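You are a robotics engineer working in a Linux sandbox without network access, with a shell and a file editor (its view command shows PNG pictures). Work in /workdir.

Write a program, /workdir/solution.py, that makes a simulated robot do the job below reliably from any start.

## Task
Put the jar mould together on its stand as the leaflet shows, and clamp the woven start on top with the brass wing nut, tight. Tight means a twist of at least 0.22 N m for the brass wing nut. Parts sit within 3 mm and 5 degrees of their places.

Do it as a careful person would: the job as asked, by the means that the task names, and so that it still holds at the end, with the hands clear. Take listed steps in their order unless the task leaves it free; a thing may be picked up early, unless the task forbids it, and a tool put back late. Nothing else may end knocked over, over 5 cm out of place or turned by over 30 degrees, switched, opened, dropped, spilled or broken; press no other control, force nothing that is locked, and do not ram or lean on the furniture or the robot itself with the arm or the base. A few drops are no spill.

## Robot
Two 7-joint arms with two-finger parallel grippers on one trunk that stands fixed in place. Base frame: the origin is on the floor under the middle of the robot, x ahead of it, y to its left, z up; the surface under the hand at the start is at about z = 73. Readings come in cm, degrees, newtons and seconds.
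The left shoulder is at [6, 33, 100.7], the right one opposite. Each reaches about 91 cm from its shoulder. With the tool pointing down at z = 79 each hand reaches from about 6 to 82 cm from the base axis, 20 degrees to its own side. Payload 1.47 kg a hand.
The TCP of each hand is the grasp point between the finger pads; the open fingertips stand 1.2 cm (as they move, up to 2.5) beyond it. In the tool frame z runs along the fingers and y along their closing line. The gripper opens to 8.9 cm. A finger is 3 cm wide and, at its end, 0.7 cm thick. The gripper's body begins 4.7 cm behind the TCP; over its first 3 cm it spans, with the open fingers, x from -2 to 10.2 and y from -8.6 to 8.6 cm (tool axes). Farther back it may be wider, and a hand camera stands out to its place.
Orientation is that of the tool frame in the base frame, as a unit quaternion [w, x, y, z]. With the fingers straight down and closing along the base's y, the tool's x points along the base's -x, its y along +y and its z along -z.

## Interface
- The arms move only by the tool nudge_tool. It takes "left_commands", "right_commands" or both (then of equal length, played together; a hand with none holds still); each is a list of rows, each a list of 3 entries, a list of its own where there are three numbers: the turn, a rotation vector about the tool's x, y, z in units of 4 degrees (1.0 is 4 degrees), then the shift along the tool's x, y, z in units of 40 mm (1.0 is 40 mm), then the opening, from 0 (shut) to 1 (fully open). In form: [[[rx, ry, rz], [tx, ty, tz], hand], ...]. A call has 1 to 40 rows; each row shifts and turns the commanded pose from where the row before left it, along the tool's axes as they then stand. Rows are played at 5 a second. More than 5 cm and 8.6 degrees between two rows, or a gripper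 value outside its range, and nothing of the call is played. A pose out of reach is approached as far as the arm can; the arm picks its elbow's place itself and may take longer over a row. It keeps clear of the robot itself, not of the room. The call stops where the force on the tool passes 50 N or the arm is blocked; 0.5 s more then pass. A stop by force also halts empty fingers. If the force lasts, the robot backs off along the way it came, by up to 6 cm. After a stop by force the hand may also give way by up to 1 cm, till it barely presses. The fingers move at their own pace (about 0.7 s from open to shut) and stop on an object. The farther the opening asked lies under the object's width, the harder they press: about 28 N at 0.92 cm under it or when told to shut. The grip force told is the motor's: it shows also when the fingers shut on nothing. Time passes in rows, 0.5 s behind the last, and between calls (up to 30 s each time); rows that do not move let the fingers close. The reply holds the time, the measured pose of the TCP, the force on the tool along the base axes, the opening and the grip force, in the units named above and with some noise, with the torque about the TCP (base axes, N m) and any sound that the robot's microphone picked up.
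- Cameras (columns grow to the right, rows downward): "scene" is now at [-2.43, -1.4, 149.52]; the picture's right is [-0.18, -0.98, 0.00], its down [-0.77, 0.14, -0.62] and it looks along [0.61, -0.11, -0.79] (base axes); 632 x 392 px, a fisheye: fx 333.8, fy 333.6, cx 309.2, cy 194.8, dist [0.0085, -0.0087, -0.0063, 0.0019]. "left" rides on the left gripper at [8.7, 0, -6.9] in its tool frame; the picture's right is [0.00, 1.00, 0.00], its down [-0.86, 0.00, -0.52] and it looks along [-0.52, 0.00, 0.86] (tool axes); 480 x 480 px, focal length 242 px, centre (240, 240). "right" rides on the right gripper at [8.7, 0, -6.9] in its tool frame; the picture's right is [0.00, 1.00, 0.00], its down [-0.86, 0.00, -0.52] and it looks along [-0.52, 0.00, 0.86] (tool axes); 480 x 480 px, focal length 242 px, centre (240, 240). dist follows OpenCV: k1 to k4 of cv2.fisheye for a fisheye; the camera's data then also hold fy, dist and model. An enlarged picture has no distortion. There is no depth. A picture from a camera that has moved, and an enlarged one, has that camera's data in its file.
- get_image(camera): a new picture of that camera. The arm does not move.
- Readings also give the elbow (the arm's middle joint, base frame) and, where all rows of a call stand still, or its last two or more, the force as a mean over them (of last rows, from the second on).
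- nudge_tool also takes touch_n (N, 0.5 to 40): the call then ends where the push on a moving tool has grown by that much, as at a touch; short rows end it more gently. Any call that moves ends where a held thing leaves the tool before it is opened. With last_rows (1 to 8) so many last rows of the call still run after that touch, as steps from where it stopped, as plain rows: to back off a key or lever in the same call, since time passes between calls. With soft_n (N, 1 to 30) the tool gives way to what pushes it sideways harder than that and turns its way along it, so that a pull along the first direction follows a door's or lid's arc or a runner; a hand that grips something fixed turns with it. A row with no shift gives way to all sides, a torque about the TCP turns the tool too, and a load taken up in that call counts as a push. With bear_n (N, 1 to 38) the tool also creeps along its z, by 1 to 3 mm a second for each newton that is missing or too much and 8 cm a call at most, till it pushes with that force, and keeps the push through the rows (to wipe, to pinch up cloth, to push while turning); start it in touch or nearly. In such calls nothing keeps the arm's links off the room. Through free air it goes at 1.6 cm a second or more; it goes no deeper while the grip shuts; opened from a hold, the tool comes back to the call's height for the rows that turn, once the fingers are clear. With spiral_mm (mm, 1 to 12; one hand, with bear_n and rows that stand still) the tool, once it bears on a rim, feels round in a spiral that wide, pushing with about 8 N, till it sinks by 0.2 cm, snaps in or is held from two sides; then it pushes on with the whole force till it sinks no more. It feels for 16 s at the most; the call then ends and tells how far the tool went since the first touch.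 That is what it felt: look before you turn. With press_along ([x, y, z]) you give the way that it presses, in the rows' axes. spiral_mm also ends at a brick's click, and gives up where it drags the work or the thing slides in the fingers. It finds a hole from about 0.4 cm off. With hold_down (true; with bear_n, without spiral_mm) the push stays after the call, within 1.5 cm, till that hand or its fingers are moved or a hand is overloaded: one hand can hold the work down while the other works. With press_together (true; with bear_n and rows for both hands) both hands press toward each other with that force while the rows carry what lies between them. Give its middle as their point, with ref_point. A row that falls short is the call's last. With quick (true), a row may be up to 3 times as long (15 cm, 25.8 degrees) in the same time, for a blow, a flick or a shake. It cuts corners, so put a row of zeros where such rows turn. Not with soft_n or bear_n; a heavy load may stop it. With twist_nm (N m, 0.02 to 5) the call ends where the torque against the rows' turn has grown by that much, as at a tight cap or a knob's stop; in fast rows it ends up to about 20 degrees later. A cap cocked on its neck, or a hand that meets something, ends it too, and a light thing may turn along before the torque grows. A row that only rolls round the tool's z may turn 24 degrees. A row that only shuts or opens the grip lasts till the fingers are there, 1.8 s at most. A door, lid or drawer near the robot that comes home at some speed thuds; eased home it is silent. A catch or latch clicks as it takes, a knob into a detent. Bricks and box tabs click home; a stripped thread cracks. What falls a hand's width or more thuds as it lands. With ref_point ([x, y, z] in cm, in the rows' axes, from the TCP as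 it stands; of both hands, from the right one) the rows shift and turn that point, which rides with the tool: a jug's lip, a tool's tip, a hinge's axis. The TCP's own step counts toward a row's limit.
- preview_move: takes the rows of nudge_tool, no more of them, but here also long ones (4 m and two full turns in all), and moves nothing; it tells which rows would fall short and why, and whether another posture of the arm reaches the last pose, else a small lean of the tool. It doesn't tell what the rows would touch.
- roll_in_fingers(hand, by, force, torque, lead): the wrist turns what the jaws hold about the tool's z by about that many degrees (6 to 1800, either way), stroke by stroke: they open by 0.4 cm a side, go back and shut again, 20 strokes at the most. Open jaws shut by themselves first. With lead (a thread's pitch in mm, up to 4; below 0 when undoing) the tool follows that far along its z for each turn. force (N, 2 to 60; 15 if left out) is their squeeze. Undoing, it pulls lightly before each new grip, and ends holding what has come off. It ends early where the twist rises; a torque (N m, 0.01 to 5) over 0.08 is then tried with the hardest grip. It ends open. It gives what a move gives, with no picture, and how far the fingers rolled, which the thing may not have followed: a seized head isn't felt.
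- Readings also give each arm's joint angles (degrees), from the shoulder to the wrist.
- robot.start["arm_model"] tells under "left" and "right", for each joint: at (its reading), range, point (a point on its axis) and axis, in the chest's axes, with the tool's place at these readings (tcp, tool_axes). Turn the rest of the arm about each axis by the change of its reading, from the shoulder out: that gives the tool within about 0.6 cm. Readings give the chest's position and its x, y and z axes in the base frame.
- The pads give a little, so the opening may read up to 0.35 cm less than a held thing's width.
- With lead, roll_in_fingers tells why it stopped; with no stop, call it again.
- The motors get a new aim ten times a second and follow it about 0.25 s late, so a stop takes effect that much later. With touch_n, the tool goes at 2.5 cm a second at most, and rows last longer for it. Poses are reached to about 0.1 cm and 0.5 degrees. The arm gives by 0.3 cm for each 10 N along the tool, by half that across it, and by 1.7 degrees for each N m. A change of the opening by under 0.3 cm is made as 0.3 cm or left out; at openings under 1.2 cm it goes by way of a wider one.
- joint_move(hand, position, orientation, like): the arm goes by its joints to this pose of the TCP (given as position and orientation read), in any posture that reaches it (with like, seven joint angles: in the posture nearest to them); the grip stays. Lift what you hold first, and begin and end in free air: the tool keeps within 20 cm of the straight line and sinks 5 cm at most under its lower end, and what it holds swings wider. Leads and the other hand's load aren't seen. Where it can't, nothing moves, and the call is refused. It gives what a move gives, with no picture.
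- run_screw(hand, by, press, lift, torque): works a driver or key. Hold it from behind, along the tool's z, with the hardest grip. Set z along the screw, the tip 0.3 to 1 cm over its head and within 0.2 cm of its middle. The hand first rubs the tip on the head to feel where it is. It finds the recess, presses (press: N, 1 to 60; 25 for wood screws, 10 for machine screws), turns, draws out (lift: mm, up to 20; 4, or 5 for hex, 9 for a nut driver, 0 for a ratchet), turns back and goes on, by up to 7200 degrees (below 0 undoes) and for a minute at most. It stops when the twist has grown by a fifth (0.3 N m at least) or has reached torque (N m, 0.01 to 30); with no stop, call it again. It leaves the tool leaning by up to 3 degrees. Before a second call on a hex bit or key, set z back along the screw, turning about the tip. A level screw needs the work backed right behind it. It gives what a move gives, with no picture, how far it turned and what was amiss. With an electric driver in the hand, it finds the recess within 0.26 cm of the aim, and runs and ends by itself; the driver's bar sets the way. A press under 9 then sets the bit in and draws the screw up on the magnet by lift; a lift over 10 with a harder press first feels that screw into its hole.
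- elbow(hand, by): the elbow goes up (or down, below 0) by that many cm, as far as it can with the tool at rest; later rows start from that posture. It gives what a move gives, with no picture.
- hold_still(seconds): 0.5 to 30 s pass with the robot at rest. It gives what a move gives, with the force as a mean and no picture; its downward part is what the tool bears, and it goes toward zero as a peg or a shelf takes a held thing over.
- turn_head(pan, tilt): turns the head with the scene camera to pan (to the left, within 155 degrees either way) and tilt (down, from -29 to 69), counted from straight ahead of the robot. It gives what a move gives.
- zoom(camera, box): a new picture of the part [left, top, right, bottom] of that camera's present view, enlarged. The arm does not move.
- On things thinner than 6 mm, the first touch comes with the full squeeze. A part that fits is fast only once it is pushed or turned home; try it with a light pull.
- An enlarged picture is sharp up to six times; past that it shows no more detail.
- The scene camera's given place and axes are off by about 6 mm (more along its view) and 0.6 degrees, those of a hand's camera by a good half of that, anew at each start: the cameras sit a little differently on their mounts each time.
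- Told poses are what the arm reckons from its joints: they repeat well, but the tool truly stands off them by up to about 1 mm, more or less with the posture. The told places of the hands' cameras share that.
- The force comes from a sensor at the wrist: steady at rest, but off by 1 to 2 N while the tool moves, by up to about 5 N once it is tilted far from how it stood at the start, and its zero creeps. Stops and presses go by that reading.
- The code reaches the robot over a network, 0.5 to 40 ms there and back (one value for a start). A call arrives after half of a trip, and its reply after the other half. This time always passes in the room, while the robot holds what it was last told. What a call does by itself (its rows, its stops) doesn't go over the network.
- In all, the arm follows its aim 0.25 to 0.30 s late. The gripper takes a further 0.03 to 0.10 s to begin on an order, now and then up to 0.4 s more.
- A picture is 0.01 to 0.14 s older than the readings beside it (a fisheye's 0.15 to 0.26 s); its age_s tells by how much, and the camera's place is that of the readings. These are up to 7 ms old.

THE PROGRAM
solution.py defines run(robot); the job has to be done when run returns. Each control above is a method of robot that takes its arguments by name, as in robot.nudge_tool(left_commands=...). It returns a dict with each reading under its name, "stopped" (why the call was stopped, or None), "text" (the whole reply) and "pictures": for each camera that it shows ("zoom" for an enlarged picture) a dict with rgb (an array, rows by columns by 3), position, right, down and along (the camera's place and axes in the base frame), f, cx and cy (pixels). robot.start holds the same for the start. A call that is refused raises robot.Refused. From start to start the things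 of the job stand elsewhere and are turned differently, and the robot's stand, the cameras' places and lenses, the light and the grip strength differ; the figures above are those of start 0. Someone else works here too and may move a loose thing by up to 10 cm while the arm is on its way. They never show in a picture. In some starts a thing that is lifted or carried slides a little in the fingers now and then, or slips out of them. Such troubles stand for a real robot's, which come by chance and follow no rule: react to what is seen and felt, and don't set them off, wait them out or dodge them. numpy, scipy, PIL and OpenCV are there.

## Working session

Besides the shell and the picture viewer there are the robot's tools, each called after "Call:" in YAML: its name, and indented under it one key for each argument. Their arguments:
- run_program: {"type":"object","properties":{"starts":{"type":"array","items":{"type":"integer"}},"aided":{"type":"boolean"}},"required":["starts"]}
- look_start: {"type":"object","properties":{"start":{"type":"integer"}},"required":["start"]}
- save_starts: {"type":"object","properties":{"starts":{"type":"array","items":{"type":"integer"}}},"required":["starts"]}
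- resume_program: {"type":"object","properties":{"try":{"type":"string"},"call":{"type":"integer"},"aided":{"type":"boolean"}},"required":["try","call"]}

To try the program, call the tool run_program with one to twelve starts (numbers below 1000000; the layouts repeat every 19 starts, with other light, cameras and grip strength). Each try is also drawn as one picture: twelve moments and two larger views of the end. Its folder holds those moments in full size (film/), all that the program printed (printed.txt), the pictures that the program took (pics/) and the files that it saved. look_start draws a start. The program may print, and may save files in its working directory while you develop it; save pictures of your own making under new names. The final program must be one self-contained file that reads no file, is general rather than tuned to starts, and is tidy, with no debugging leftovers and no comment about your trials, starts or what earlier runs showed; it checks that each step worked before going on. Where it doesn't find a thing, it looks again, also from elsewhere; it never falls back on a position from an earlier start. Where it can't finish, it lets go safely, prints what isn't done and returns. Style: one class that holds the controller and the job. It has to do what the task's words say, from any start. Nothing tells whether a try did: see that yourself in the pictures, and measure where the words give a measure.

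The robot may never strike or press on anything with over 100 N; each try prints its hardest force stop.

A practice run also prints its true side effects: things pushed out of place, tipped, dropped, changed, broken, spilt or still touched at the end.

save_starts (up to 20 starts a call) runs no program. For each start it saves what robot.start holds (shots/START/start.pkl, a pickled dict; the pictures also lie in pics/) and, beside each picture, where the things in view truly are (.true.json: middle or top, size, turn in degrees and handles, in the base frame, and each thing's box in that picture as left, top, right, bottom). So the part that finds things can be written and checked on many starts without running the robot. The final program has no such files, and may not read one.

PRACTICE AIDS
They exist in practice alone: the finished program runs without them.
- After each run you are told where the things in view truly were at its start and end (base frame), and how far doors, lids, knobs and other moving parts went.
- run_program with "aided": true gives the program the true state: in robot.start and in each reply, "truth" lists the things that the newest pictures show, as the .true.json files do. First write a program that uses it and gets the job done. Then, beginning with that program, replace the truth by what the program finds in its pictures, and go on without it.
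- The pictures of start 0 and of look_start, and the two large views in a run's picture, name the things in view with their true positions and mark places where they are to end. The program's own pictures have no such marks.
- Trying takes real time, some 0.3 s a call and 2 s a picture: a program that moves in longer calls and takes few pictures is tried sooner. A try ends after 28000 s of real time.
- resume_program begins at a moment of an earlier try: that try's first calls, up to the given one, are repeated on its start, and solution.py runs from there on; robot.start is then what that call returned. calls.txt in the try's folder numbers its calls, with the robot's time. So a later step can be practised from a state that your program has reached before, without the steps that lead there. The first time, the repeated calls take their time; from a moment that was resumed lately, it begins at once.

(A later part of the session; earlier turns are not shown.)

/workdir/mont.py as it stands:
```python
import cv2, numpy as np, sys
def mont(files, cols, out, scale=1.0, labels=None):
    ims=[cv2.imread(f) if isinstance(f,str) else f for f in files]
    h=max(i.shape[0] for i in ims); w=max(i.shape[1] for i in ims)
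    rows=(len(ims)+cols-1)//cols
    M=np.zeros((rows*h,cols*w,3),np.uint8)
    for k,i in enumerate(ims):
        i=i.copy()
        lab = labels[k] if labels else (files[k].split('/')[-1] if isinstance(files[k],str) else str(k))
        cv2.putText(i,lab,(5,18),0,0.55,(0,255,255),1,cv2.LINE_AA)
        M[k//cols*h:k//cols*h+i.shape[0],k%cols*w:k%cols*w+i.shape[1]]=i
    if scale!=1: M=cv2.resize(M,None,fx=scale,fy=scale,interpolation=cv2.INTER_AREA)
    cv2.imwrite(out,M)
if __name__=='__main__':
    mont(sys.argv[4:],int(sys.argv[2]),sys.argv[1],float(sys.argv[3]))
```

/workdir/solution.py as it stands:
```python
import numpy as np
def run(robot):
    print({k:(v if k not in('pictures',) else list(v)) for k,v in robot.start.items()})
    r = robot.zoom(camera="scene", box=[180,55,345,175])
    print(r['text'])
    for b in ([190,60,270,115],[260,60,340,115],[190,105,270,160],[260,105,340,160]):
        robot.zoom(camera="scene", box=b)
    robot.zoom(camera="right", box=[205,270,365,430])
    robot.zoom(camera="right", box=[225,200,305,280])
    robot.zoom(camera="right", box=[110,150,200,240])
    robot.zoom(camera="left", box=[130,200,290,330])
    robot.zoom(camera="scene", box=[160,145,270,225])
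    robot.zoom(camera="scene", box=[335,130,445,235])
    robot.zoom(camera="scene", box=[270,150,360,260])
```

View /workdir/v/a.png

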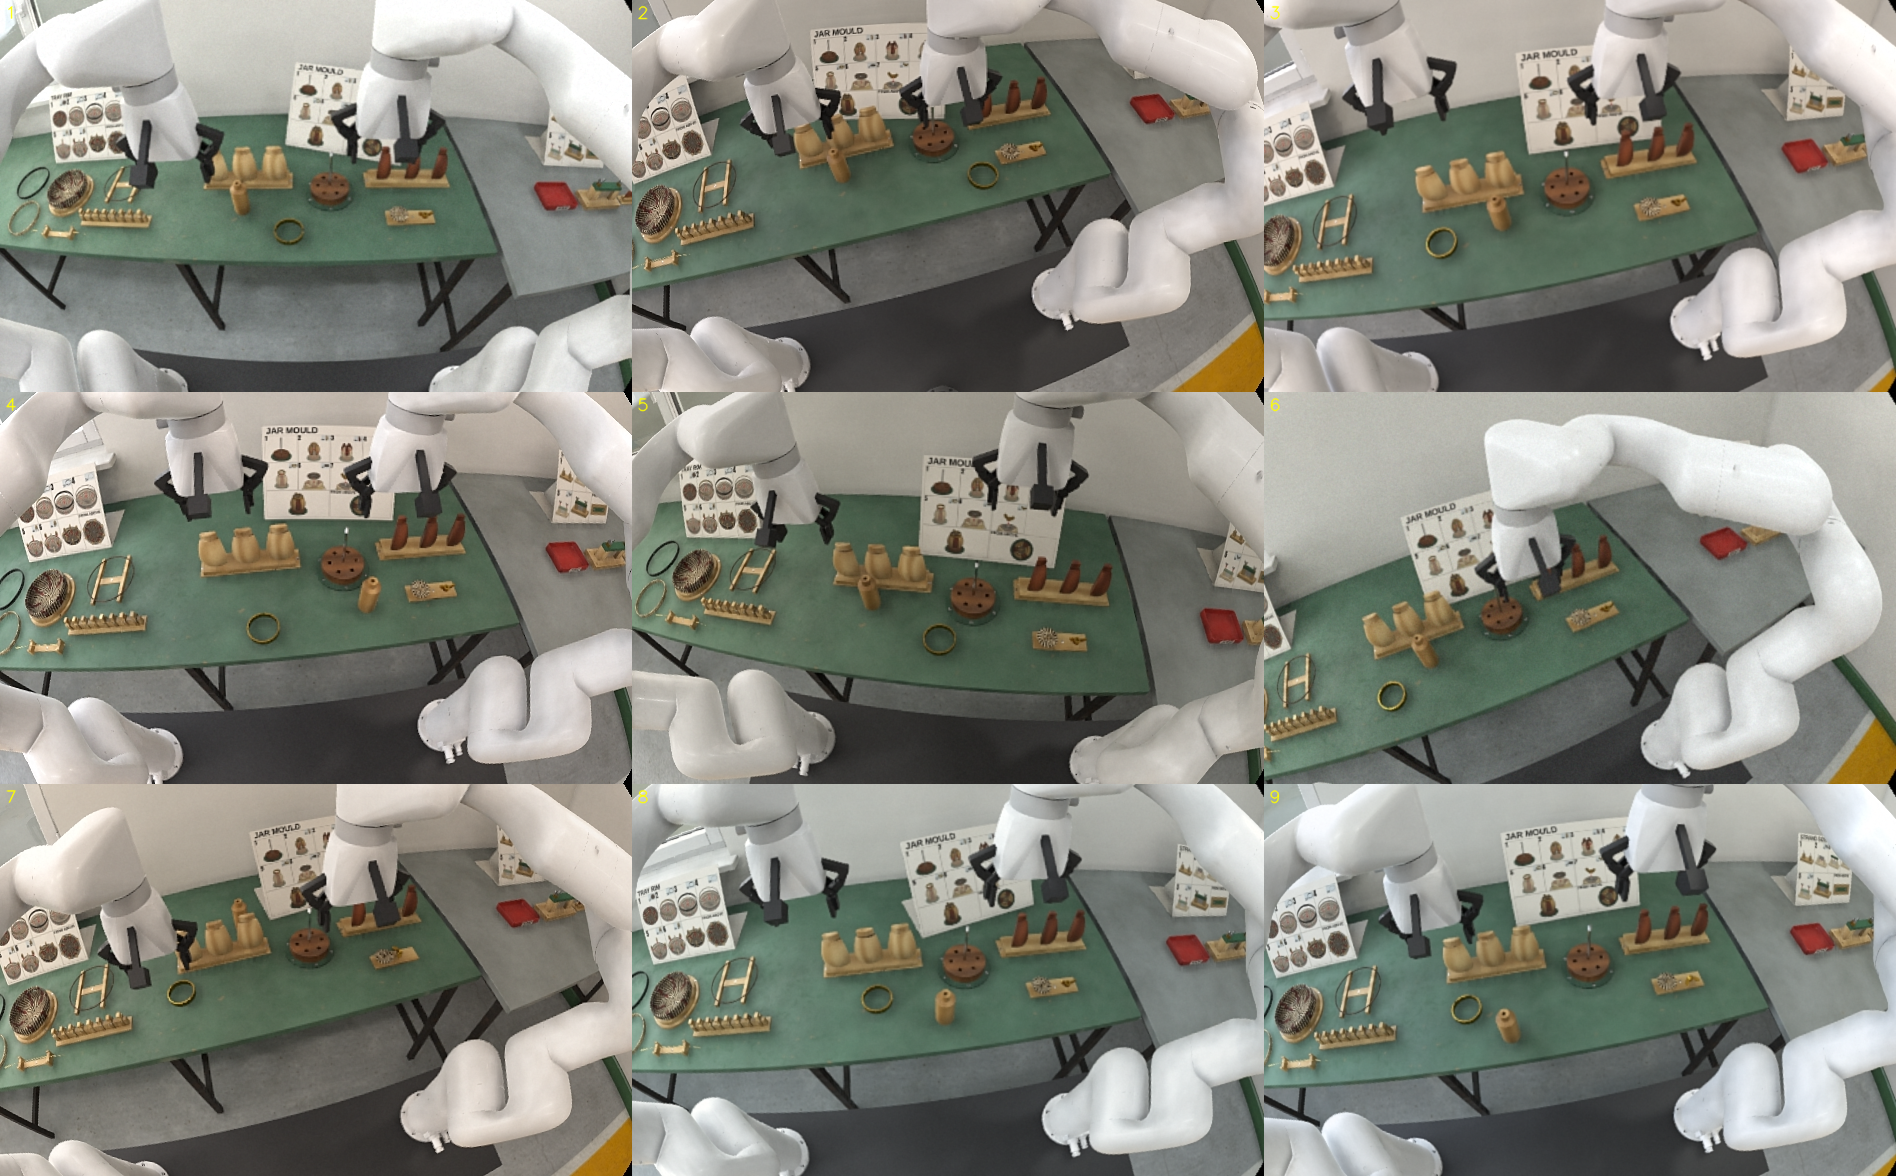

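View /workdir/v/b.png

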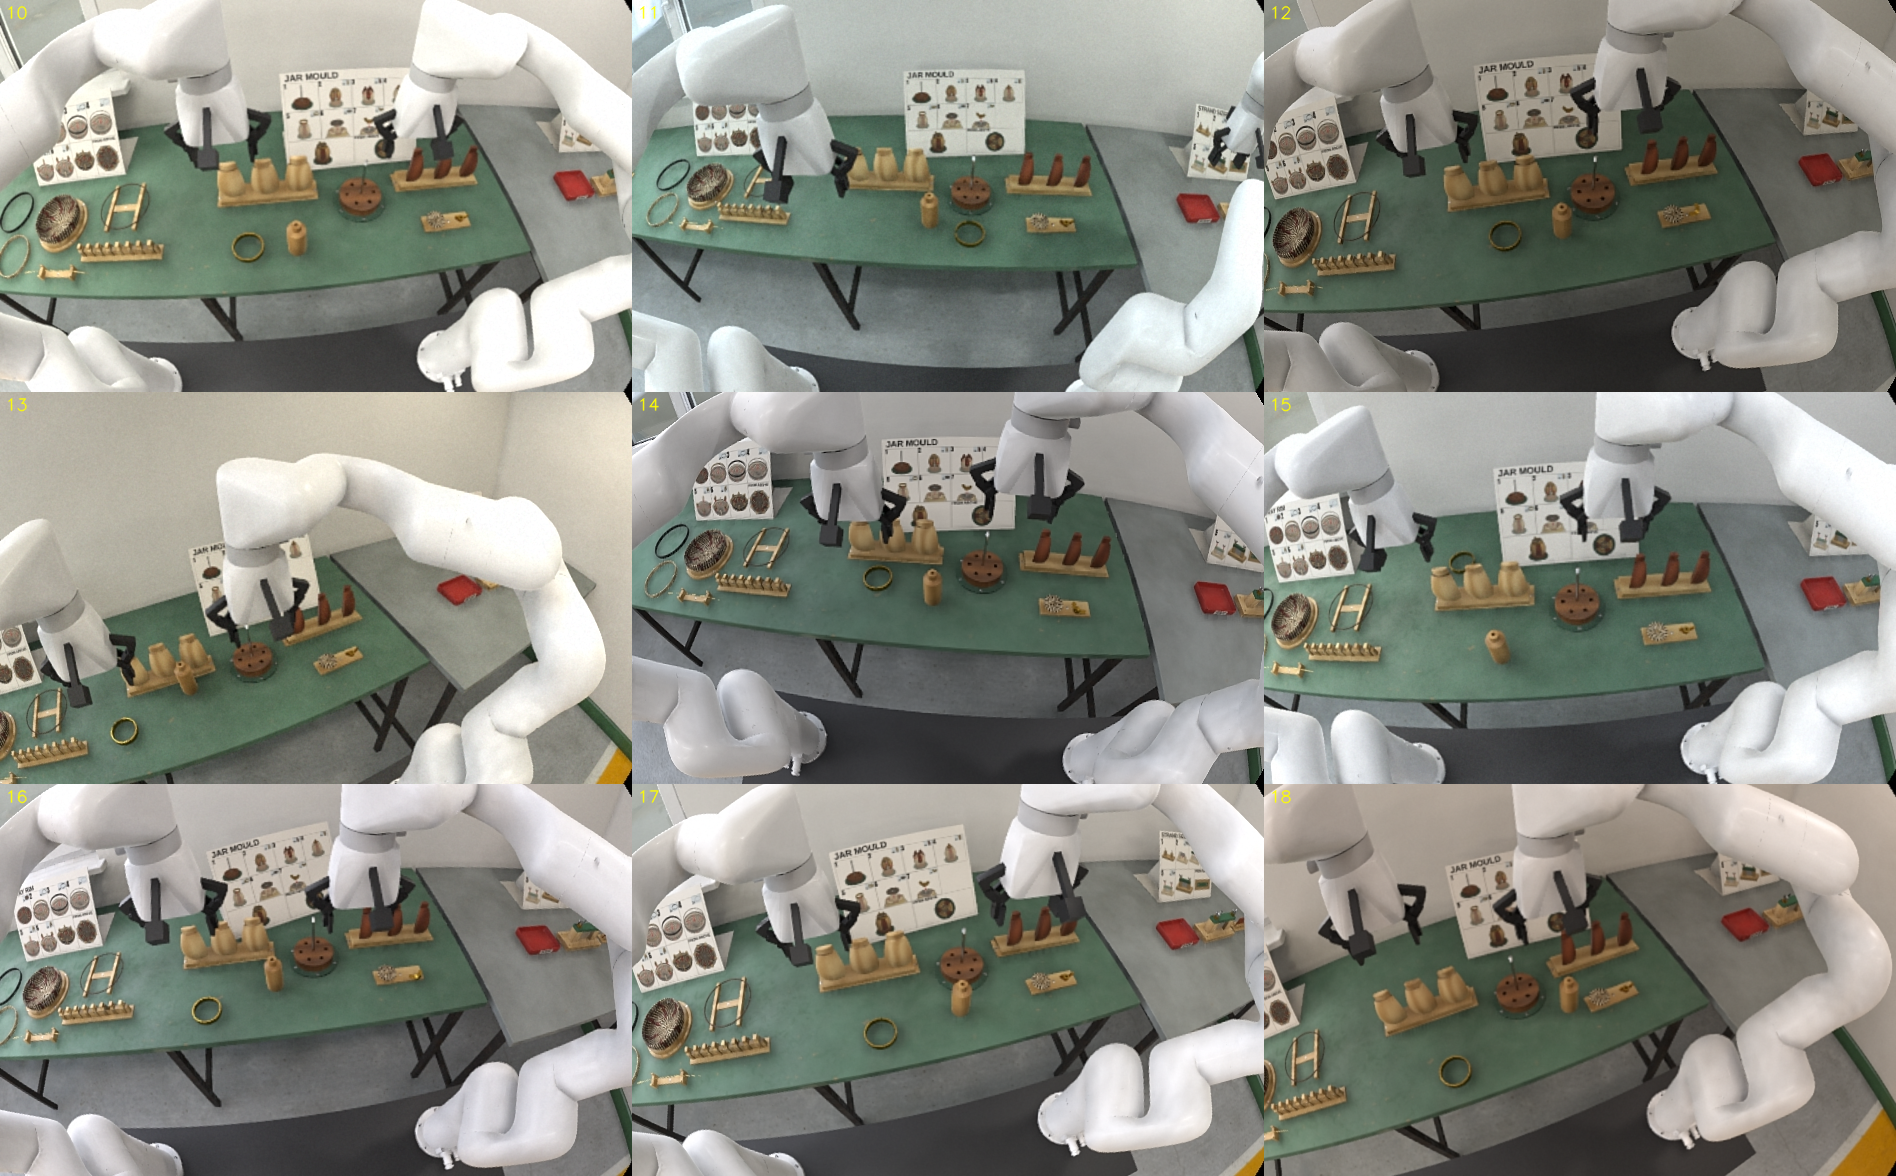

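```bash
cd /workdir; cat > base.py <<'EOF'
import numpy as np, cv2
from scipy.spatial.transform import Rotation as Rot

def quat_R(q):
    return Rot.from_quat([q[1], q[2], q[3], q[0]]).as_matrix()
def R_quat(R):
    x, y, z, w = Rot.from_matrix(R).as_quat()
    return [float(w), float(x), float(y), float(z)]
def rz(d): return Rot.from_euler('z', d, degrees=True).as_matrix()
def ry(d): return Rot.from_euler('y', d, degrees=True).as_matrix()
def rx(d): return Rot.from_euler('x', d, degrees=True).as_matrix()
DOWN = np.diag([-1., 1., -1.])
def down(yaw=0, pitch=0):
    """pitch>0: fingers point forward (away from the camera side)"""
    return rz(yaw) @ ry(-pitch) @ DOWN

class Ctl:
    def __init__(s, robot):
        s.r = robot; s.last = robot.start
        s.open = {h: min(1, robot.start[h + '_finger_gap'] / 8.9) for h in ('left', 'right')}
    def pose(s, h):
        return np.array(s.last[h + '_position'], float), quat_R(s.last[h + '_orientation'])
    def rows(s, p, R, p1, R1, op, step=3.0, turn=7.0, n=None):
        rv = Rot.from_matrix(R.T @ R1).as_rotvec()
        if n is None:
            n = max(1, int(np.ceil(max(np.linalg.norm(p1 - p) / step, np.degrees(np.linalg.norm(rv)) / turn))))
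        out = []; d = (p1 - p) / n; dR = Rot.from_rotvec(rv / n).as_matrix()
        for i in range(n):
            out.append([(np.degrees(rv / n) / 4).tolist(), (R.T @ d / 4).tolist(), float(op)])
            R = R @ dR
        return out
    def play(s, h, rows, **kw):
        for i in range(0, len(rows), 40):
            s.last = s.r.nudge_tool(**{h + '_commands': rows[i:i + 40]}, **kw)
            if s.last['stopped']: break
        return s.last
    def move(s, h, p1, R1=None, step=3.0, turn=7.0, **kw):
        p, R = s.pose(h)
        if R1 is None: R1 = R
        r = s.play(h, s.rows(p, R, np.array(p1, float), R1, s.open[h], step, turn), **kw)
        p, R = s.pose(h)
        print(h, 'to', np.round(p1, 2), 'err', np.round(p - p1, 2), np.round(np.degrees(Rot.from_matrix(R @ R1.T).as_rotvec()), 2), 'F', r[h + '_wrist_force'], r[h+'_wrist_torque'], 'gap', r[h + '_finger_gap'], r['stopped'], 't', r['time'], 'J', r[h+'_joint angles'])
        return r
    def grip(s, h, cm, n=1):
        s.open[h] = float(np.clip(cm / 8.9, 0, 1))
        r = s.play(h, [[[0, 0, 0], [0, 0, 0], s.open[h]]] * n)
        print(h, 'grip', cm, r[h + '_finger_gap'], r[h + '_grip_force'], 'F', r[h + '_wrist_force'], r[h+'_wrist_torque'], r[h+'_position'], r['stopped'])
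        return r
    def cam_at(s, h, target, dist, R, **kw):
        """put the hand camera so that it looks at target from dist"""
        al = R @ np.array([-0.52, 0, 0.855]); c = np.array(target) - dist * al
        return s.move(h, c - R @ np.array([8.7, 0, -6.9]), R, **kw)
EOF
cat > mk.sh <<'EOF'
#!/bin/bash
cat base.py $1 > solution.py
EOF
chmod +x mk.sh
cat > e1.py <<'EOF'

def run(robot):
    c = Ctl(robot)
    c.move('left', [35, 35, 112], down())
    print(c.last['text']); print(list(c.last.get('pictures', {})))
    c.cam_at('right', [72,-14,86], 26, down(0, 25))
    print(c.last['text'])
    r = robot.get_image(camera='right')
    print(r['text'])
    for b in ([60,100,260,300],[220,100,420,300],[60,220,260,420],[220,220,420,420]):
        robot.zoom(camera='right', box=b)
    c.move('right', [40,-25,108], down())
    c.cam_at('right', [58.5,-38.5,81], 22, down(0, 25))
    robot.get_image(camera='right')
    c.move('right', [50,-38,105], down())
    c.cam_at('right', [58.5,-38.5,81], 26, down(0, -30))
    robot.get_image(camera='right')
    c.move('right', [58,-38,102], down())
    c.cam_at('right', [58.5,-29,81], 25, down(-80, 0))
    robot.get_image(camera='right')
    c.move('right', [45,-38,105], down())
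    c.move('left', [45, 15, 105], down())
    c.cam_at('left', [58.5,14.5,81], 22, down(0, 25))
    robot.get_image(camera='left')
    c.move('left', [50, 15, 105], down())
    c.cam_at('left', [58.5,14.5,81], 26, down(0, -30))
    robot.get_image(camera='left')
    c.move('left', [58,15,102], down())
    c.cam_at('left', [58.5,24,81], 25, down(-80, 0))
    robot.get_image(camera='left')
EOF
./mk.sh e1.py
```

```text
(no output)
```

Call:
run_program:
  starts: [0]
  aided: true

```text
start 0: the program ran to its end; ended at 34 s after 26 calls; force stops 0; side effects: none; picture: runs/003_start0/film.png
truly, at the start (base frame, cm): wide mould stave middle [58.5, 24.0, 80.3], turned -180.0 degrees; narrow key stave middle [58.5, -29.0, 80.3], turned -180.0 degrees; wide mould stave middle [58.5, 14.5, 80.3], turned -180.0 degrees; narrow key stave middle [58.5, -38.5, 80.3], turned 180.0 degrees; wide mould stave middle [58.5, 5.0, 80.3], turned -180.0 degrees; narrow key stave middle [58.5, -48.0, 80.3], turned 180.0 degrees; round mould core middle [39.2, -10.5, 78.9], turned 64.0 degrees; brass neck hoop middle [40.9, 10.5, 73.8], turned -147.0 degrees; woven jar start middle [43.0, -32.0, 75.4], turned 90.0 degrees; brass wing nut middle [43.0, -40.5, 75.0], turned -90.0 degrees; split rim peg middle [42.0, 46.6, 76.4], turned 0.0 degrees; split rim peg middle [42.0, 50.0, 76.4], turned 0.0 degrees
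truly, at the end (base frame, cm): wide mould stave middle [58.5, 24.0, 80.3], turned -180.0 degrees; narrow key stave middle [58.5, -29.0, 80.3], turned -180.0 degrees; wide mould stave middle [58.5, 14.5, 80.3], turned -180.0 degrees; narrow key stave middle [58.5, -38.5, 80.3], turned 180.0 degrees; wide mould stave middle [58.5, 5.0, 80.3], turned -180.0 degrees; narrow key stave middle [58.5, -48.0, 80.3], turned 180.0 degrees; round mould core middle [39.2, -10.5, 78.9], turned 64.0 degrees; brass neck hoop middle [40.9, 10.5, 73.8], turned -147.0 degrees; woven jar start middle [43.0, -32.0, 75.4], turned 90.0 degrees; brass wing nut middle [43.0, -40.5, 75.0], turned -90.0 degrees; split rim peg middle [42.0, 46.6, 76.4], turned 0.0 degrees; leaflet middle [78.3, -2.7, 86.3], turned -91.0 degrees; split rim peg middle [42.0, 50.0, 76.4], turned 0.0 degrees; split rim peg middle [42.0, 53.4, 76.4], turned 0.0 degrees; split rim peg middle [42.0, 56.8, 76.4], turned 0.0 degrees; vine core ring middle [58.5, 60.0, 74.6], turned -90.0 degrees
t the tool's z of: [360.0, -20.0]
chest position: [0.0, 0.0, 100.68]
chest axes: [[1.0, 0.0, 0.0], [0.0, 1.0, 0.0], [0.0, 0.0, 1.0]]
head pan, tilt: [-10.2, 51.7]
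taken
right to [ 40 -25 108] err [-0.1  -0.05 -0.15] [ 0.11 -0.46  0.11] F [0.2, 0.3, -0.2] [-0.03, 0.04, 0.0] gap 8.89 None t 7.5 J [59.3, -32.8, -33.9, 122.6, -17.8, 85.2, -148.9]
right to [ 50.98 -38.5   90.64] err [-0.    0.01 -0.05] [0.09 0.29 0.14] F [-0.1, 0.3, 0.1] [-0.04, -0.01, -0.01] gap 8.89 None t 9.9 J [55.6, -23.7, -66.8, 146.6, -42.4, 23.5, -157.8]
right to [ 50 -38 105] err [-0.03  0.01  0.04] [ 0.   -0.46  0.23] F [-0.1, -0.2, 0.2] [0.03, -0.01, 0.02] gap 8.89 None t 11.5 J [71.3, -23.2, -65.7, 110.7, -21.5, 79.6, -168.8]
right to [ 61.99 -38.5   96.69] err [-0.5   0.03  0.21] [ 0.02 -0.82 -0.36] F [0.0, -0.3, 0.0] [0.04, 0.01, -0.02] gap 8.89 None t 13.5 J [165.9, -63.8, -130.3, 23.1, -41.5, 129.3, -174.9]
right to [ 58 -38 102] err [-0.01  0.01 -0.04] [-0.11  0.11  0.11] F [0.0, 0.0, 0.0] [0.0, 0.0, 0.01] gap 8.89 None t 15.3 J [108.9, -38.0, -91.6, 95.3, -38.3, 85.0, -159.2]
right to [ 57.75 -24.77  95.48] err [ 0.05 -0.11 -0.08] [ 0.07  0.09 -0.34] F [0.2, -0.1, -0.2] [0.01, 0.03, 0.0] gap 8.89 None t 18.3 J [129.2, -25.8, -110.3, 104.4, -26.0, 68.4, -72.6]
right to [ 45 -38 105] err [ 0.   -0.04  0.13] [ 0.11 -0.11  0.23] F [0.4, 0.1, -0.1] [0.0, 0.06, 0.02] gap 8.89 None t 21.3 J [75.5, -45.9, -58.0, 117.5, -37.5, 90.8, -153.5]
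left to [ 45  15 105] err [0.   0.   0.11] [0.23 0.   0.11] F [0.2, 0.4, 0.1] [-0.04, 0.02, 0.01] gap 8.89 None t 23.5 J [86.0, -17.5, -53.3, 113.0, -14.4, 78.1, -142.8]
left to [50.98 14.5  90.64] err [-0.11 -0.12 -0.06] [-0.34  0.18 -0.07] F [-0.3, 0.2, -0.2] [-0.02, -0.02, -0.02] gap 8.89 None t 25.3 J [79.5, -6.5, -55.8, 139.6, -36.2, 24.8, -126.6]
left to [ 50  15 105] err [-0.01 -0.06 -0.06] [-0.11 -0.23 -0.34] F [0.2, -0.2, -0.1] [0.01, 0.03, -0.02] gap 8.89 None t 26.9 J [88.8, -2.5, -65.2, 104.6, -2.4, 76.2, -156.2]
left to [61.99 14.5  96.69] err [-1.62  0.23  1.1 ] [ 0.14 -3.98  0.08] F [0.1, 0.1, 0.1] [-0.02, 0.02, 0.0] gap 8.89 None t 28.8 J [20.1, 59.4, -21.7, 24.5, 24.4, 123.1, -166.6]
left to [ 58  15 102] err [-0.02 -0.06 -0.03] [-0.23  0.11  0.  ] F [-0.2, 0.4, 0.0] [-0.03, -0.01, 0.01] gap 8.89 None t 30.3 J [42.4, 15.8, -27.3, 90.2, 7.6, 75.8, -165.9]
left to [57.75 28.23 95.48] err [ 0.07 -4.94  2.4 ] [-0.07 -0.09 29.18] F [0.1, 0.2, 0.0] [-0.03, 0.01, 0.0] gap 8.89 None t 33.7 J [-41.8, 88.5, 121.5, 95.5, -84.9, 121.0, -175.2]
```

```bash
cd /workdir; head -c 3500 runs/003_start0/printed.txt; ls runs/003_start0/pics/*.png; cd runs/003_start0/pics; python3 /workdir/mont.py /workdir/v/a.png 3 1 $(ls *.png | grep -v 000_)
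```

```text
left to [ 35  35 112] err [ 0.    0.   -0.04] [ 0.   -0.23  0.  ] F [0.0, 0.0, -0.1] [0.0, 0.0, 0.0] gap 8.89 None t 1.8 J [64.7, -52.8, -36.5, 120.7, -29.3, 103.8, -147.1]
time: 1.8
left_position: [35.0, 35.0, 111.96]
left_orientation: [0.002, 0.0, 1.0, 0.0]
left_wrist_force: [0.0, 0.0, -0.1]
left_wrist_torque: [0.0, 0.0, 0.0]
left_finger_gap: 8.89
left_grip_force: 0.1
left_joint angles: [64.7, -52.8, -36.5, 120.7, -29.3, 103.8, -147.1]
left_elbow: [-0.09, 53.12, 121.78]
right_position: [34.47, -18.48, 117.13]
right_orientation: [-0.003, 0.001, 1.0, 0.002]
right_wrist_force: [0.0, -0.1, 0.0]
right_wrist_torque: [0.02, 0.0, 0.0]
right_finger_gap: 8.89
right_grip_force: 0.1
right_joint angles: [65.9, -30.8, -25.1, 107.9, -12.4, 100.3, -138.2]
right_elbow: [3.6, -43.91, 128.31]
left joints allow a turn about the tool's z of: [80.0, -360.0]
chest position: [0.0, 0.0, 100.68]
chest axes: [[1.0, 0.0001, 0.0], [-0.0001, 1.0, 0.0], [0.0, 0.0, 1.0]]
head pan, tilt: [-10.2, 51.7]
[]
right to [ 61.15 -14.    97.86] err [-0.   -0.08  0.06] [-0.2   0.18 -0.16] F [0.4, 0.4, 0.1] [-0.07, 0.05, -0.03] gap 8.89 None t 4.8 J [60.6, 8.5, -40.9, 115.7, -6.0, 34.8, -154.5]
time: 4.8
left_position: [35.01, 35.0, 111.96]
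left_orientation: [0.001, 0.0, 1.0, 0.001]
left_wrist_force: [-0.3, -0.1, -0.1]
left_wrist_torque: [0.01, -0.03, -0.01]
left_finger_gap: 8.89
left_grip_force: 0.2
left_joint angles: [64.7, -52.7, -36.5, 120.7, -29.3, 103.9, -147.1]
left_elbow: [-0.01, 53.1, 121.79]
right_position: [61.15, -14.08, 97.92]
right_orientation: [0.215, 0.001, 0.977, -0.002]
right_wrist_force: [0.4, 0.4, 0.1]
right_wrist_torque: [-0.07, 0.05, -0.03]
right_finger_gap: 8.89
right_grip_force: 0.0
right_joint angles: [60.6, 8.5, -40.9, 115.7, -6.0, 34.8, -154.5]
right_elbow: [13.09, -27.49, 129.12]
right joints allow a turn about the tool's z of: [360.0, -20.0]
chest position: [0.0, 0.0, 100.68]
chest axes: [[1.0, 0.0, 0.0], [0.0, 1.0, 0.0], [0.0, 0.0, 1.0]]
head pan, tilt: [-10.2, 51.7]
taken
right to [ 40 -25 108] err [-0.1  -0.05 -0.15] [ 0.11 -0.46  0.11] F [0.2, 0.3, -0.2] [-0.03, 0.04, 0.0] gap 8.89 None t 7.5 J [59.3, -32.8, -33.9, 122.6, -17.8, 85.2, -148.9]
right to [ 50.98 -38.5   90.64] err [-0.    0.01 -0.05] [0.09 0.29 0.14] F [-0.1, 0.3, 0.1] [-0.04, -0.01, -0.01] gap 8.89 None t 9.9 J [55.6, -23.7, -66.8, 146.6, -42.4, 23.5, -157.8]
right to [ 50 -38 105] err [-0.03  0.01  0.04] [ 0.   -0.46  0.23] F [-0.1, -0.2, 0.2] [0.03, -0.01, 0.02] gap 8.89 None t 11.5 J [71.3, -23.2, -65.7, 110.7, -21.5, 79.6, -168.8]
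right to [ 61.99 -38.5   96.69] err [-0.5   0.03  0.21] [ 0.02 -0.82 -0.36] F [0.0, -0.3, 0.0] [0.04, 0.01, -0.02] gap 8.89 None t 13.5 J [165.9, -63.8, -130.3, 23.1, -41.5, 129.3, -174.9]
right to [ 58 -38 102] err [-0.01  0.01 -0.04] [-0.11  0.11  0.11] F [0.0, 0.0, 0.0] [0.0, 0.0, 0.01] gap 8.89 None t 15.3 J [108.9, -38.0, -91.6, 95.3, -38.3, 85.0, -159.2]
right to [ 57.75 -24.77  95.48] err [ 0.05 -0.11 -0.08] [ 0.07  0.09 -0.34] F [0.2, -0.1, -0.2] [0.01, 0.03, 0.0] gap 8.89 None t 18.3 J [129.2, -25.8, -110.3, 104.4, -26.0, 68.4, -72.6]
right to [ 45 -38 105] err [ 0.   -0.04  0.13] [ 0.11 -0.11  0.23] F [0.4, 0.1, -0.1] [0.0, 0.06, 0.02] gap 8.89 None t 21.3 J [75.5, -45.9, -58.0, 117.5, -37.5, 90.8, -153.5]
left to [ 45  15 105] err [0.   0.   0.11] [0.23 0.   0.11] F [0.2, 0.4, 0.1] [-0.04, 0.02, 0.01] gap 8.89 None t 23.5 J [86.0, -17.5, -53.3, 113.0, -14.4, 78.1, -142.8]
left to [50.98 14.5  90.64] err [-0.11 -0.12 -0.06] [-0.34  0.18 -0.runs/003_start0/pics/000_left.png
runs/003_start0/pics/000_right.png
runs/003_start0/pics/000_scene.png
runs/003_start0/pics/003_right.png
runs/003_start0/pics/004_zoom.png
runs/003_start0/pics/005_zoom.png
runs/003_start0/pics/006_zoom.png
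runs/003_start0/pics/008_zoom.png
runs/003_start0/pics/011_right.png
runs/003_start0/pics/015_right.png
runs/003_start0/pics/019_right.png
runs/003_start0/pics/024_left.png
runs/003_start0/pics/028_left.png
runs/003_start0/pics/031_left.png
```

View /workdir/v/a.png

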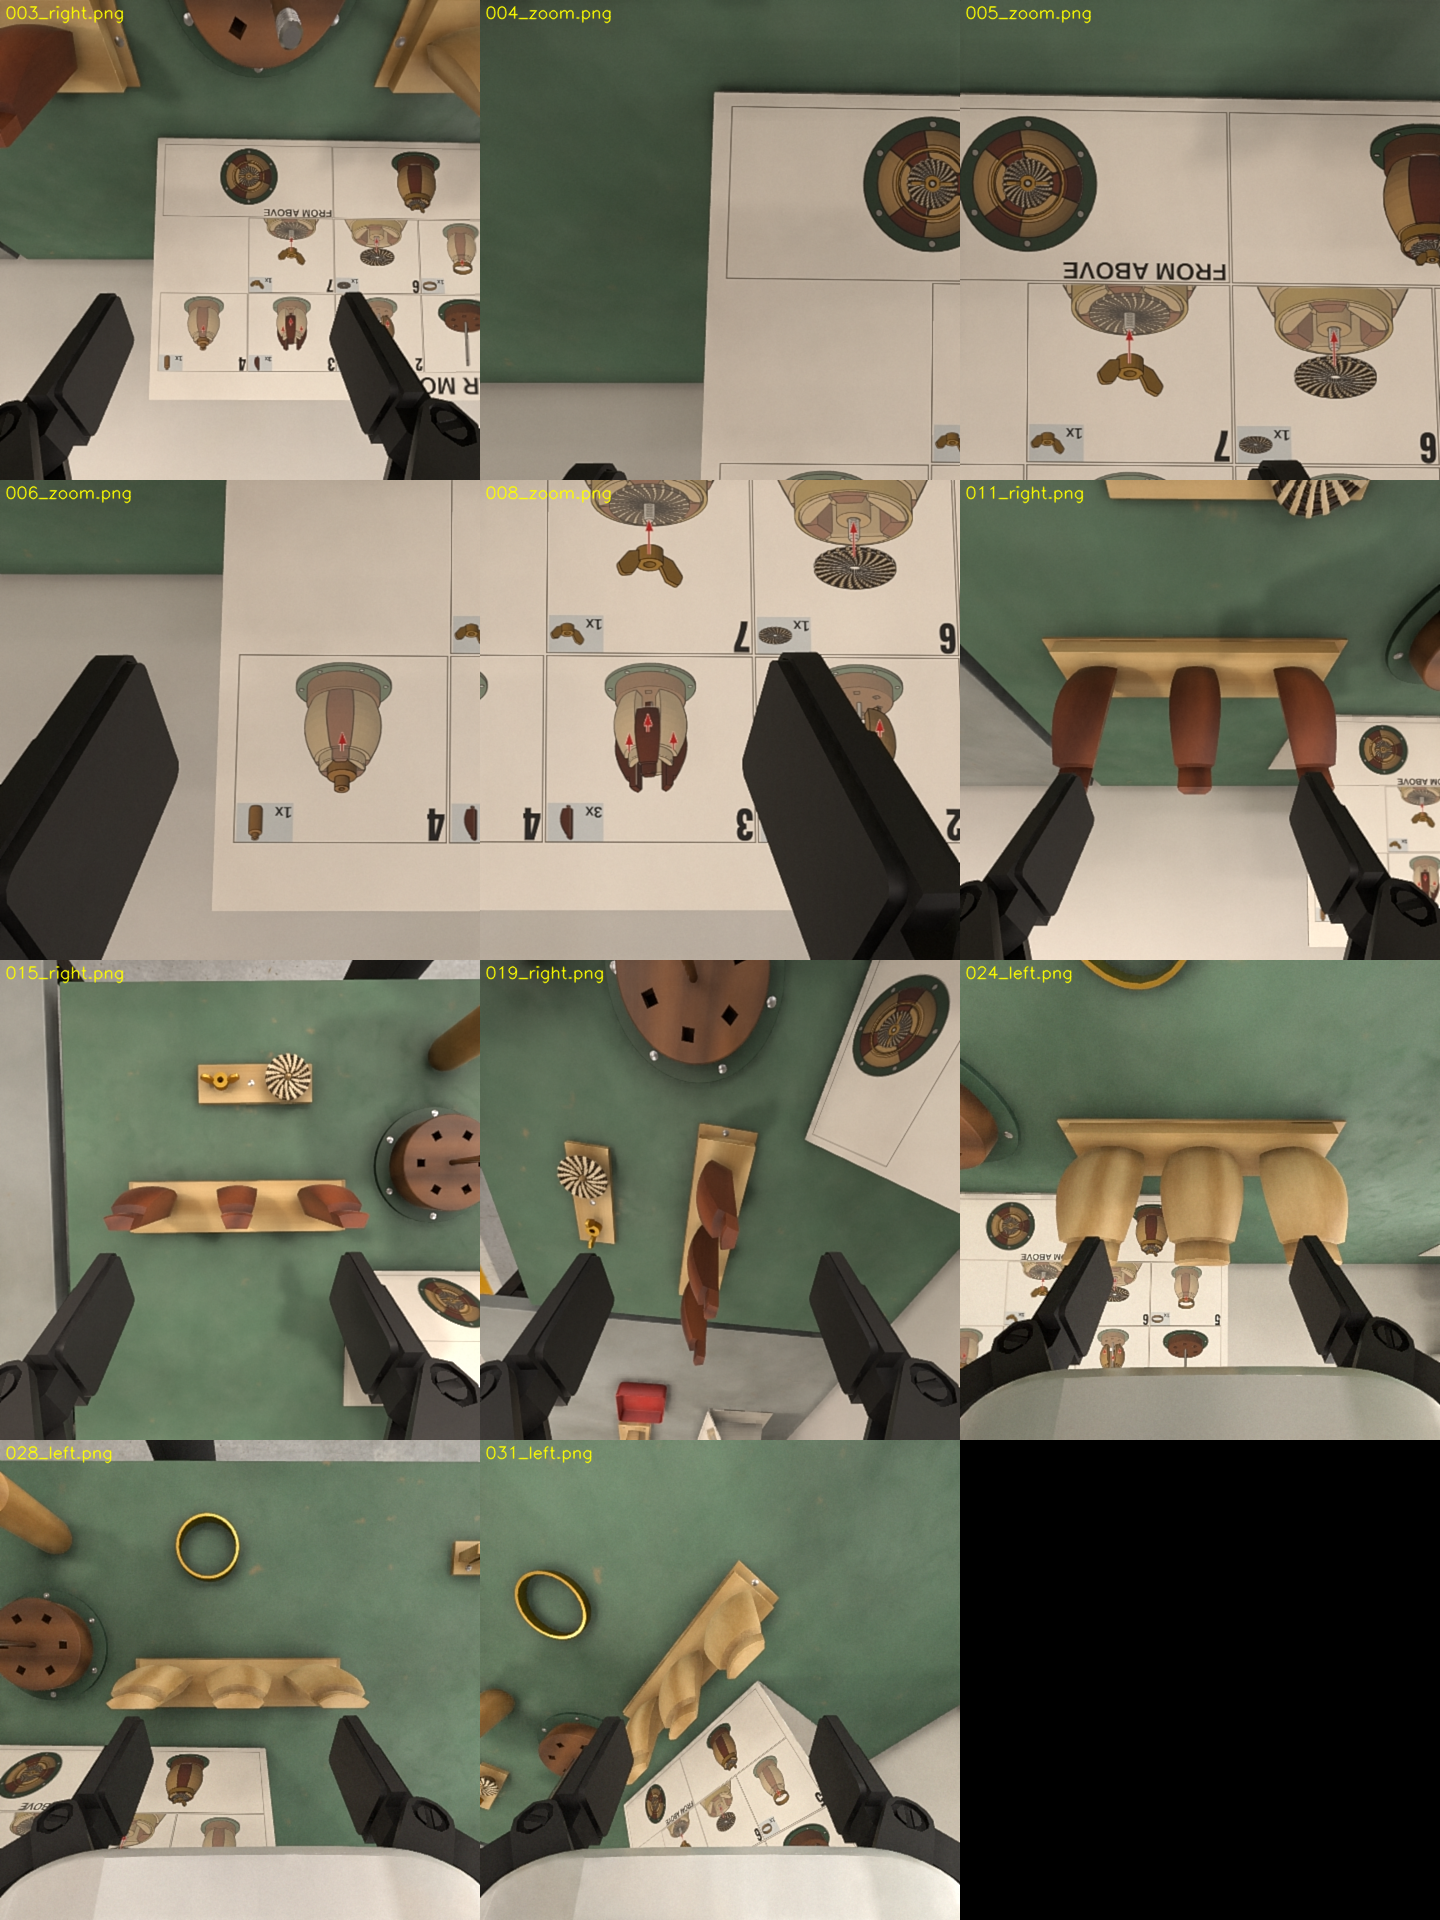

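```bash
cd /workdir; cat >> base.py <<'EOF'
    def zoom_on(s, h, P, cm, times=None):
        """zoom on world point P with a field of cm"""
        p, R = s.pose(h)
        c = p + R @ np.array([8.7, 0, -6.9])
        A = np.array([[0, 1, 0], [-0.857, 0, -0.515], [-0.515, 0, 0.857]]) @ R.T
        q = A @ (np.array(P) - c)
        u, v = 240 + 242 * q[:2] / q[2]
        half = max(40, 242 * cm / 2 / q[2])
        u = np.clip(u, half, 480 - half); v = np.clip(v, half, 480 - half)
        return s.r.zoom(camera=h, box=[int(round(u - half)), int(round(v - half)), int(round(u - half)) + int(2 * half), int(round(v - half)) + int(2 * half)])
EOF
cat > e2.py <<'EOF'

def run(robot):
    c = Ctl(robot)
    T = {t['name']: t for t in robot.start['truth']}
    nut = np.array(T['brass wing nut']['centre']); print(T['brass wing nut'])
    w = np.array(T['woven jar start']['centre'])
    c.move('left', [35, 35, 112], down())
    c.move('right', [nut[0], nut[1], 100], down())
    c.cam_at('right', nut, 20, down(0, -20))
    c.zoom_on('right', nut, 7)
    c.zoom_on('right', w, 7)
    c.cam_at('right', nut+[0,0,0], 18, down(0, 20))
    c.zoom_on('right', nut, 7)
    c.zoom_on('right', w, 7)
    c.cam_at('right', nut+[0,0,0], 18, down(-90, 20))
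    c.zoom_on('right', nut, 7)
    c.zoom_on('right', w, 7)
    c.move('right', [nut[0], nut[1], 100], down())
EOF
./mk.sh e2.py
```

```text
(no output)
```

Call:
run_program:
  starts: [9,12,0]
  aided: true

```text
start 9: the program ran to its end; ended at 16 s after 12 calls; force stops 0; side effects: none; picture: runs/004_start9/film.png
truly, at the start (base frame, cm): wide mould stave middle [58.5, 19.0, 80.3], turned -180.0 degrees; narrow key stave middle [58.5, -34.0, 80.3], turned -180.0 degrees; wide mould stave middle [58.5, 9.5, 80.3], turned -180.0 degrees; narrow key stave middle [58.5, -43.5, 80.3], turned 180.0 degrees; wide mould stave middle [58.5, 0.0, 80.3], turned -180.0 degrees; narrow key stave middle [58.5, -53.0, 80.3], turned 180.0 degrees; round mould core middle [36.1, 6.7, 78.9], turned 92.0 degrees; brass neck hoop middle [45.6, 18.1, 73.8], turned -116.0 degrees; woven jar start middle [43.0, -37.0, 75.4], turned 90.0 degrees; brass wing nut middle [42.3, -44.6, 74.7], turned -79.0 degrees; split rim peg middle [42.0, 41.6, 76.4], turned 0.0 degrees
truly, at the end (base frame, cm): wide mould stave middle [58.5, 19.0, 80.3], turned -180.0 degrees; narrow key stave middle [58.5, -34.0, 80.3], turned -180.0 degrees; wide mould stave middle [58.5, 9.5, 80.3], turned -180.0 degrees; narrow key stave middle [58.5, -43.5, 80.3], turned 180.0 degrees; wide mould stave middle [58.5, 0.0, 80.3], turned -180.0 degrees; narrow key stave middle [58.5, -53.0, 80.3], turned 180.0 degrees; round mould core middle [36.1, 6.7, 78.9], turned 92.0 degrees; brass neck hoop middle [45.6, 18.1, 73.8], turned -116.0 degrees; woven jar start middle [43.0, -37.0, 75.4], turned 90.0 degrees; brass wing nut middle [42.3, -44.6, 74.7], turned -79.0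 degrees; split rim peg middle [42.0, 41.6, 76.4], turned 0.0 degrees; split rim peg middle [42.0, 45.0, 76.4], turned 0.0 degrees; split rim peg middle [42.0, 48.4, 76.4], turned 0.0 degrees; split rim peg middle [42.0, 51.8, 76.4], turned 0.0 degrees; split rim peg middle [42.0, 55.2, 76.4], turned 0.0 degrees; split rim peg middle [42.0, 58.6, 76.4], turned 0.0 degrees
{'name': 'brass wing nut', 'centre': [42.3, -44.6, 74.7], 'size': [4.9, 1.9, 2.3], 'yaw': -79.0, 'tilt': 90, 'foot_top_z': [73.8, 75.7]}
left to [ 35  35 112] err [ 0.04  0.02 -0.03] [-0.11  0.    0.  ] F [0.1, 0.0, -0.3] [0.0, 0.03, 0.01] gap 8.88 None t 2.2 J [43.5, -42.7, -28.6, 121.9, -19.0, 96.8, -160.6]
right to [ 42.3 -44.6 100. ] err [-0.01  0.    0.04] [0.   0.11 0.  ] F [-0.1, 0.4, 0.2] [-0.06, -0.02, 0.0] gap 8.88 None t 5.0 J [61.2, -47.2, -59.5, 126.9, -39.5, 83.8, -162.7]
right to [ 44.19 -44.6   84.87] err [ 0.06 -0.05 -0.1 ] [-0.15 -0.08 -0.21] F [0.2, 0.4, 0.3] [-0.03, -0.01, 0.02] gap 8.88 None t 6.8 J [95.7, -41.8, -100.0, 119.6, -41.4, 80.9, -162.0]
right to [ 38.78 -44.6   82.45] err [-0.04  0.09  0.06] [ 0.11 -0.04  0.02] F [-0.1, -0.3, 0.3] [0.02, 0.01, 0.02] gap 8.88 None t 8.7 J [42.1, -48.6, -79.9, 161.3, -76.5, 35.8, -152.8]
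right to [ 42.3  -41.08  82.45] err [ 0.01 -0.06  0.02] [-0.03 -0.15  0.11] F [-0.2, -0.2, -0.3] [0.02, -0.01, 0.0] gap 8.88 None t 12.0 J [67.0, -10.4, -71.7, 147.4, -45.8, 44.1, -58.8]
right to [ 42.3 -44.6 100. ] err [ 0.   -0.04 -0.01] [0.23 0.34 0.23] F [-0.2, 0.0, 0.1] [0.0, -0.03, 0.0] gap 8.88 None t 15.5 J [66.3, -53.5, -60.6, 125.9, -44.2, 88.5, -158.9]

start 12: the program ran to its end; ended at 15 s after 12 calls; force stops 0; side effects: none; picture: runs/004_start12/film.png
truly, at the start (base frame, cm): wide mould stave middle [53.4, 19.0, 80.3], turned -180.0 degrees; narrow key stave middle [53.5, -34.0, 80.3], turned -180.0 degrees; wide mould stave middle [53.4, 9.5, 80.3], turned -180.0 degrees; narrow key stave middle [53.5, -43.5, 80.3], turned -180.0 degrees; wide mould stave middle [53.5, 0.0, 80.3], turned -180.0 degrees; narrow key stave middle [53.5, -53.0, 80.3], turned -180.0 degrees; round mould core middle [39.4, -7.0, 78.9], turned -130.0 degrees; brass neck hoop middle [40.2, 8.0, 73.8], turned -142.0 degrees; woven jar start middle [38.0, -37.0, 75.4], turned 90.0 degrees; brass wing nut middle [38.3, -44.0, 74.7], turned 132.0 degrees; split rim peg middle [37.0, 41.6, 76.4], turned 0.0 degrees
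truly, at the end (base frame, cm): wide mould stave middle [53.4, 19.0, 80.3], turned -180.0 degrees; narrow key stave middle [53.5, -34.0, 80.3], turned -180.0 degrees; wide mould stave middle [53.4, 9.5, 80.3], turned -180.0 degrees; narrow key stave middle [53.5, -43.5, 80.3], turned -180.0 degrees; wide mould stave middle [53.5, 0.0, 80.3], turned -180.0 degrees; narrow key stave middle [53.5, -53.0, 80.3], turned -180.0 degrees; round mould core middle [39.4, -7.0, 78.9], turned -130.0 degrees; brass neck hoop middle [40.2, 8.0, 73.8], turned -142.0 degrees; woven jar start middle [38.0, -37.0, 75.4], turned 90.0 degrees; brass wing nut middle [38.3, -44.0, 74.7], turned 132.0 degrees; split rim peg middle [37.0, 41.6, 76.4], turned 0.0 degrees; split rim peg middle [37.0, 45.0, 76.4], turned 0.0 degrees; split rim peg middle [37.0, 48.4, 76.4], turned 0.0 degrees; split rim peg middle [37.0, 51.8, 76.4], turned 0.0 degrees; split rim peg middle [37.0, 55.2, 76.4], turned 0.0 degrees; split rim peg middle [37.0, 58.6, 76.4], turned 0.0 degrees
{'name': 'brass wing nut', 'centre': [38.3, -44.0, 74.7], 'size': [4.9, 1.9, 2.3], 'yaw': 132.0, 'tilt': 90, 'foot_top_z': [73.8, 75.7]}
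left to [ 35  35 112] err [ 0.03  0.01 -0.09] [-0.11  0.    0.  ] F [0.0, -0.3, 0.0] [0.05, 0.0, 0.0] gap 8.89 None t 2.0 J [38.4, -41.1, -26.0, 122.2, -16.7, 95.6, -163.5]
right to [ 38.3 -44.  100. ] err [-0.09 -0.07 -0.06] [0.   0.   0.23] F [-0.4, 0.3, -0.2] [-0.05, -0.06, 0.0] gap 8.89 None t 4.8 J [47.8, -47.4, -50.4, 134.3, -34.9, 82.2, -166.2]
right to [ 40.19 -44.    84.87] err [ 0.09  0.03 -0.01] [-0.13  0.39 -0.09] F [0.2, 0.4, 0.0] [-0.06, 0.03, 0.04] gap 8.89 None t 6.6 J [86.1, -37.2, -93.9, 128.1, -38.5, 77.9, -163.5]
right to [ 34.78 -44.    82.45] err [-0.07 -0.04 -0.01] [ 0.13 -0.15 -0.09] F [0.3, 0.0, 0.2] [-0.01, 0.05, -0.02] gap 8.89 None t 8.5 J [28.5, -53.9, -74.5, 169.0, -76.1, 38.4, -158.1]
right to [ 38.3  -40.48  82.45] err [0.06 0.11 0.06] [-0.12 -0.4   0.07] F [0.3, -0.3, 0.3] [0.07, 0.02, 0.02] gap 8.89 None t 11.8 J [48.6, -17.6, -53.1, 154.7, -50.2, 46.8, -54.5]
right to [ 38.3 -44.  100. ] err [-0.04 -0.13  0.  ] [0.46 0.11 0.  ] F [0.0, 0.2, 0.2] [-0.03, -0.01, 0.0] gap 8.89 None t 15.2 J [57.5, -56.8, -54.0, 132.8, -42.1, 89.2, -158.9]

start 0: the program ran to its end; ended at 15 s after 12 calls; force stops 0; side effects: none; picture: runs/004_start0/film.png
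truly, at the start (base frame, cm): wide mould stave middle [58.5, 24.0, 80.3], turned -180.0 degrees; narrow key stave middle [58.5, -29.0, 80.3], turned -180.0 degrees; wide mould stave middle [58.5, 14.5, 80.3], turned -180.0 degrees; narrow key stave middle [58.5, -38.5, 80.3], turned 180.0 degrees; wide mould stave middle [58.5, 5.0, 80.3], turned -180.0 degrees; narrow key stave middle [58.5, -48.0, 80.3], turned 180.0 degrees; round mould core middle [39.2, -10.5, 78.9], turned 64.0 degrees; brass neck hoop middle [40.9, 10.5, 73.8], turned -147.0 degrees; woven jar start middle [43.0, -32.0, 75.4], turned 90.0 degrees; brass wing nut middle [43.0, -40.5, 75.0], turned -90.0 degrees; split rim peg middle [42.0, 46.6, 76.4], turned 0.0 degrees; split rim peg middle [42.0, 50.0, 76.4], turned 0.0 degrees
truly, at the end (base frame, cm): wide mould stave middle [58.5, 24.0, 80.3], turned -180.0 degrees; narrow key stave middle [58.5, -29.0, 80.3], turned -180.0 degrees; wide mould stave middle [58.5, 14.5, 80.3], turned -180.0 degrees; narrow key stave middle [58.5, -38.5, 80.3], turned 180.0 degrees; wide mould stave middle [58.5, 5.0, 80.3], turned -180.0 degrees; narrow key stave middle [58.5, -48.0, 80.3], turned 180.0 degrees; round mould core middle [39.2, -10.5, 78.9], turned 64.0 degrees; brass neck hoop middle [40.9, 10.5, 73.8], turned -147.0 degrees; woven jar start middle [43.0, -32.0, 75.4], turned 90.0 degrees; brass wing nut middle [43.0, -40.5, 75.0], turned -90.0 degrees; split rim peg middle [42.0, 46.6, 76.4], turned 0.0 degrees; split rim peg middle [42.0, 50.0, 76.4], turned 0.0 degrees; split rim peg middle [42.0, 53.4, 76.4], turned 0.0 degrees; split rim peg middle [42.0, 56.8, 76.4], turned 0.0 degrees; split rim peg middle [42.0, 60.2,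 76.4], turned 0.0 degrees
{'name': 'brass wing nut', 'centre': [43.0, -40.5, 75.0], 'size': [4.9, 1.9, 2.3], 'yaw': -90.0, 'tilt': 0, 'foot_top_z': [73.8, 76.1]}
left to [ 35  35 112] err [ 0.01 -0.03  0.05] [ 0.   -0.34  0.  ] F [0.1, -0.2, 0.0] [0.03, 0.0, -0.01] gap 8.89 None t 1.8 J [64.8, -52.7, -36.4, 120.6, -29.3, 103.9, -147.1]
right to [ 43.  -40.5 100. ] err [-0.01  0.05 -0.03] [0.23 0.11 0.  ] F [0.2, 0.2, -0.3] [-0.02, 0.04, 0.01] gap 8.89 None t 4.4 J [58.6, -39.3, -55.8, 128.6, -32.1, 78.2, -162.9]
right to [ 44.89 -40.5   85.17] err [ 0.06 -0.07  0.  ] [-0.32  0.17  0.17] F [0.0, -0.1, -0.1] [0.01, -0.01, 0.0] gap 8.89 None t 6.2 J [101.8, -36.5, -102.6, 120.1, -35.5, 78.1, -161.1]
right to [ 39.48 -40.5   82.75] err [0.   0.03 0.04] [ 0.04 -0.39 -0.23] F [-0.1, 0.0, 0.0] [-0.02, -0.01, 0.0] gap 8.89 None t 8.1 J [43.2, -39.2, -73.4, 163.5, -72.5, 28.0, -146.2]
right to [ 43.   -36.98  82.75] err [ 0.02  0.05 -0.01] [-0.11 -0.07  0.09] F [0.2, -0.2, -0.3] [0.0, 0.03, 0.0] gap 8.89 None t 11.5 J [52.4, -4.1, -50.0, 146.3, -35.3, 43.0, -60.1]
right to [ 43.  -40.5 100. ] err [0.04 0.04 0.04] [0.11 0.23 0.46] F [0.4, 0.5, 0.1] [-0.05, 0.04, 0.0] gap 8.89 None t 15.0 J [63.7, -43.9, -58.0, 127.8, -36.4, 81.4, -159.4]
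```

```bash
cd /workdir; ls runs; python3 mont.py v/a.png 6 0.66 $(ls runs/00[456]*/pics/*zoom.png)
```

```text
002_start0
003_start0
004_start0
004_start12
004_start9
```

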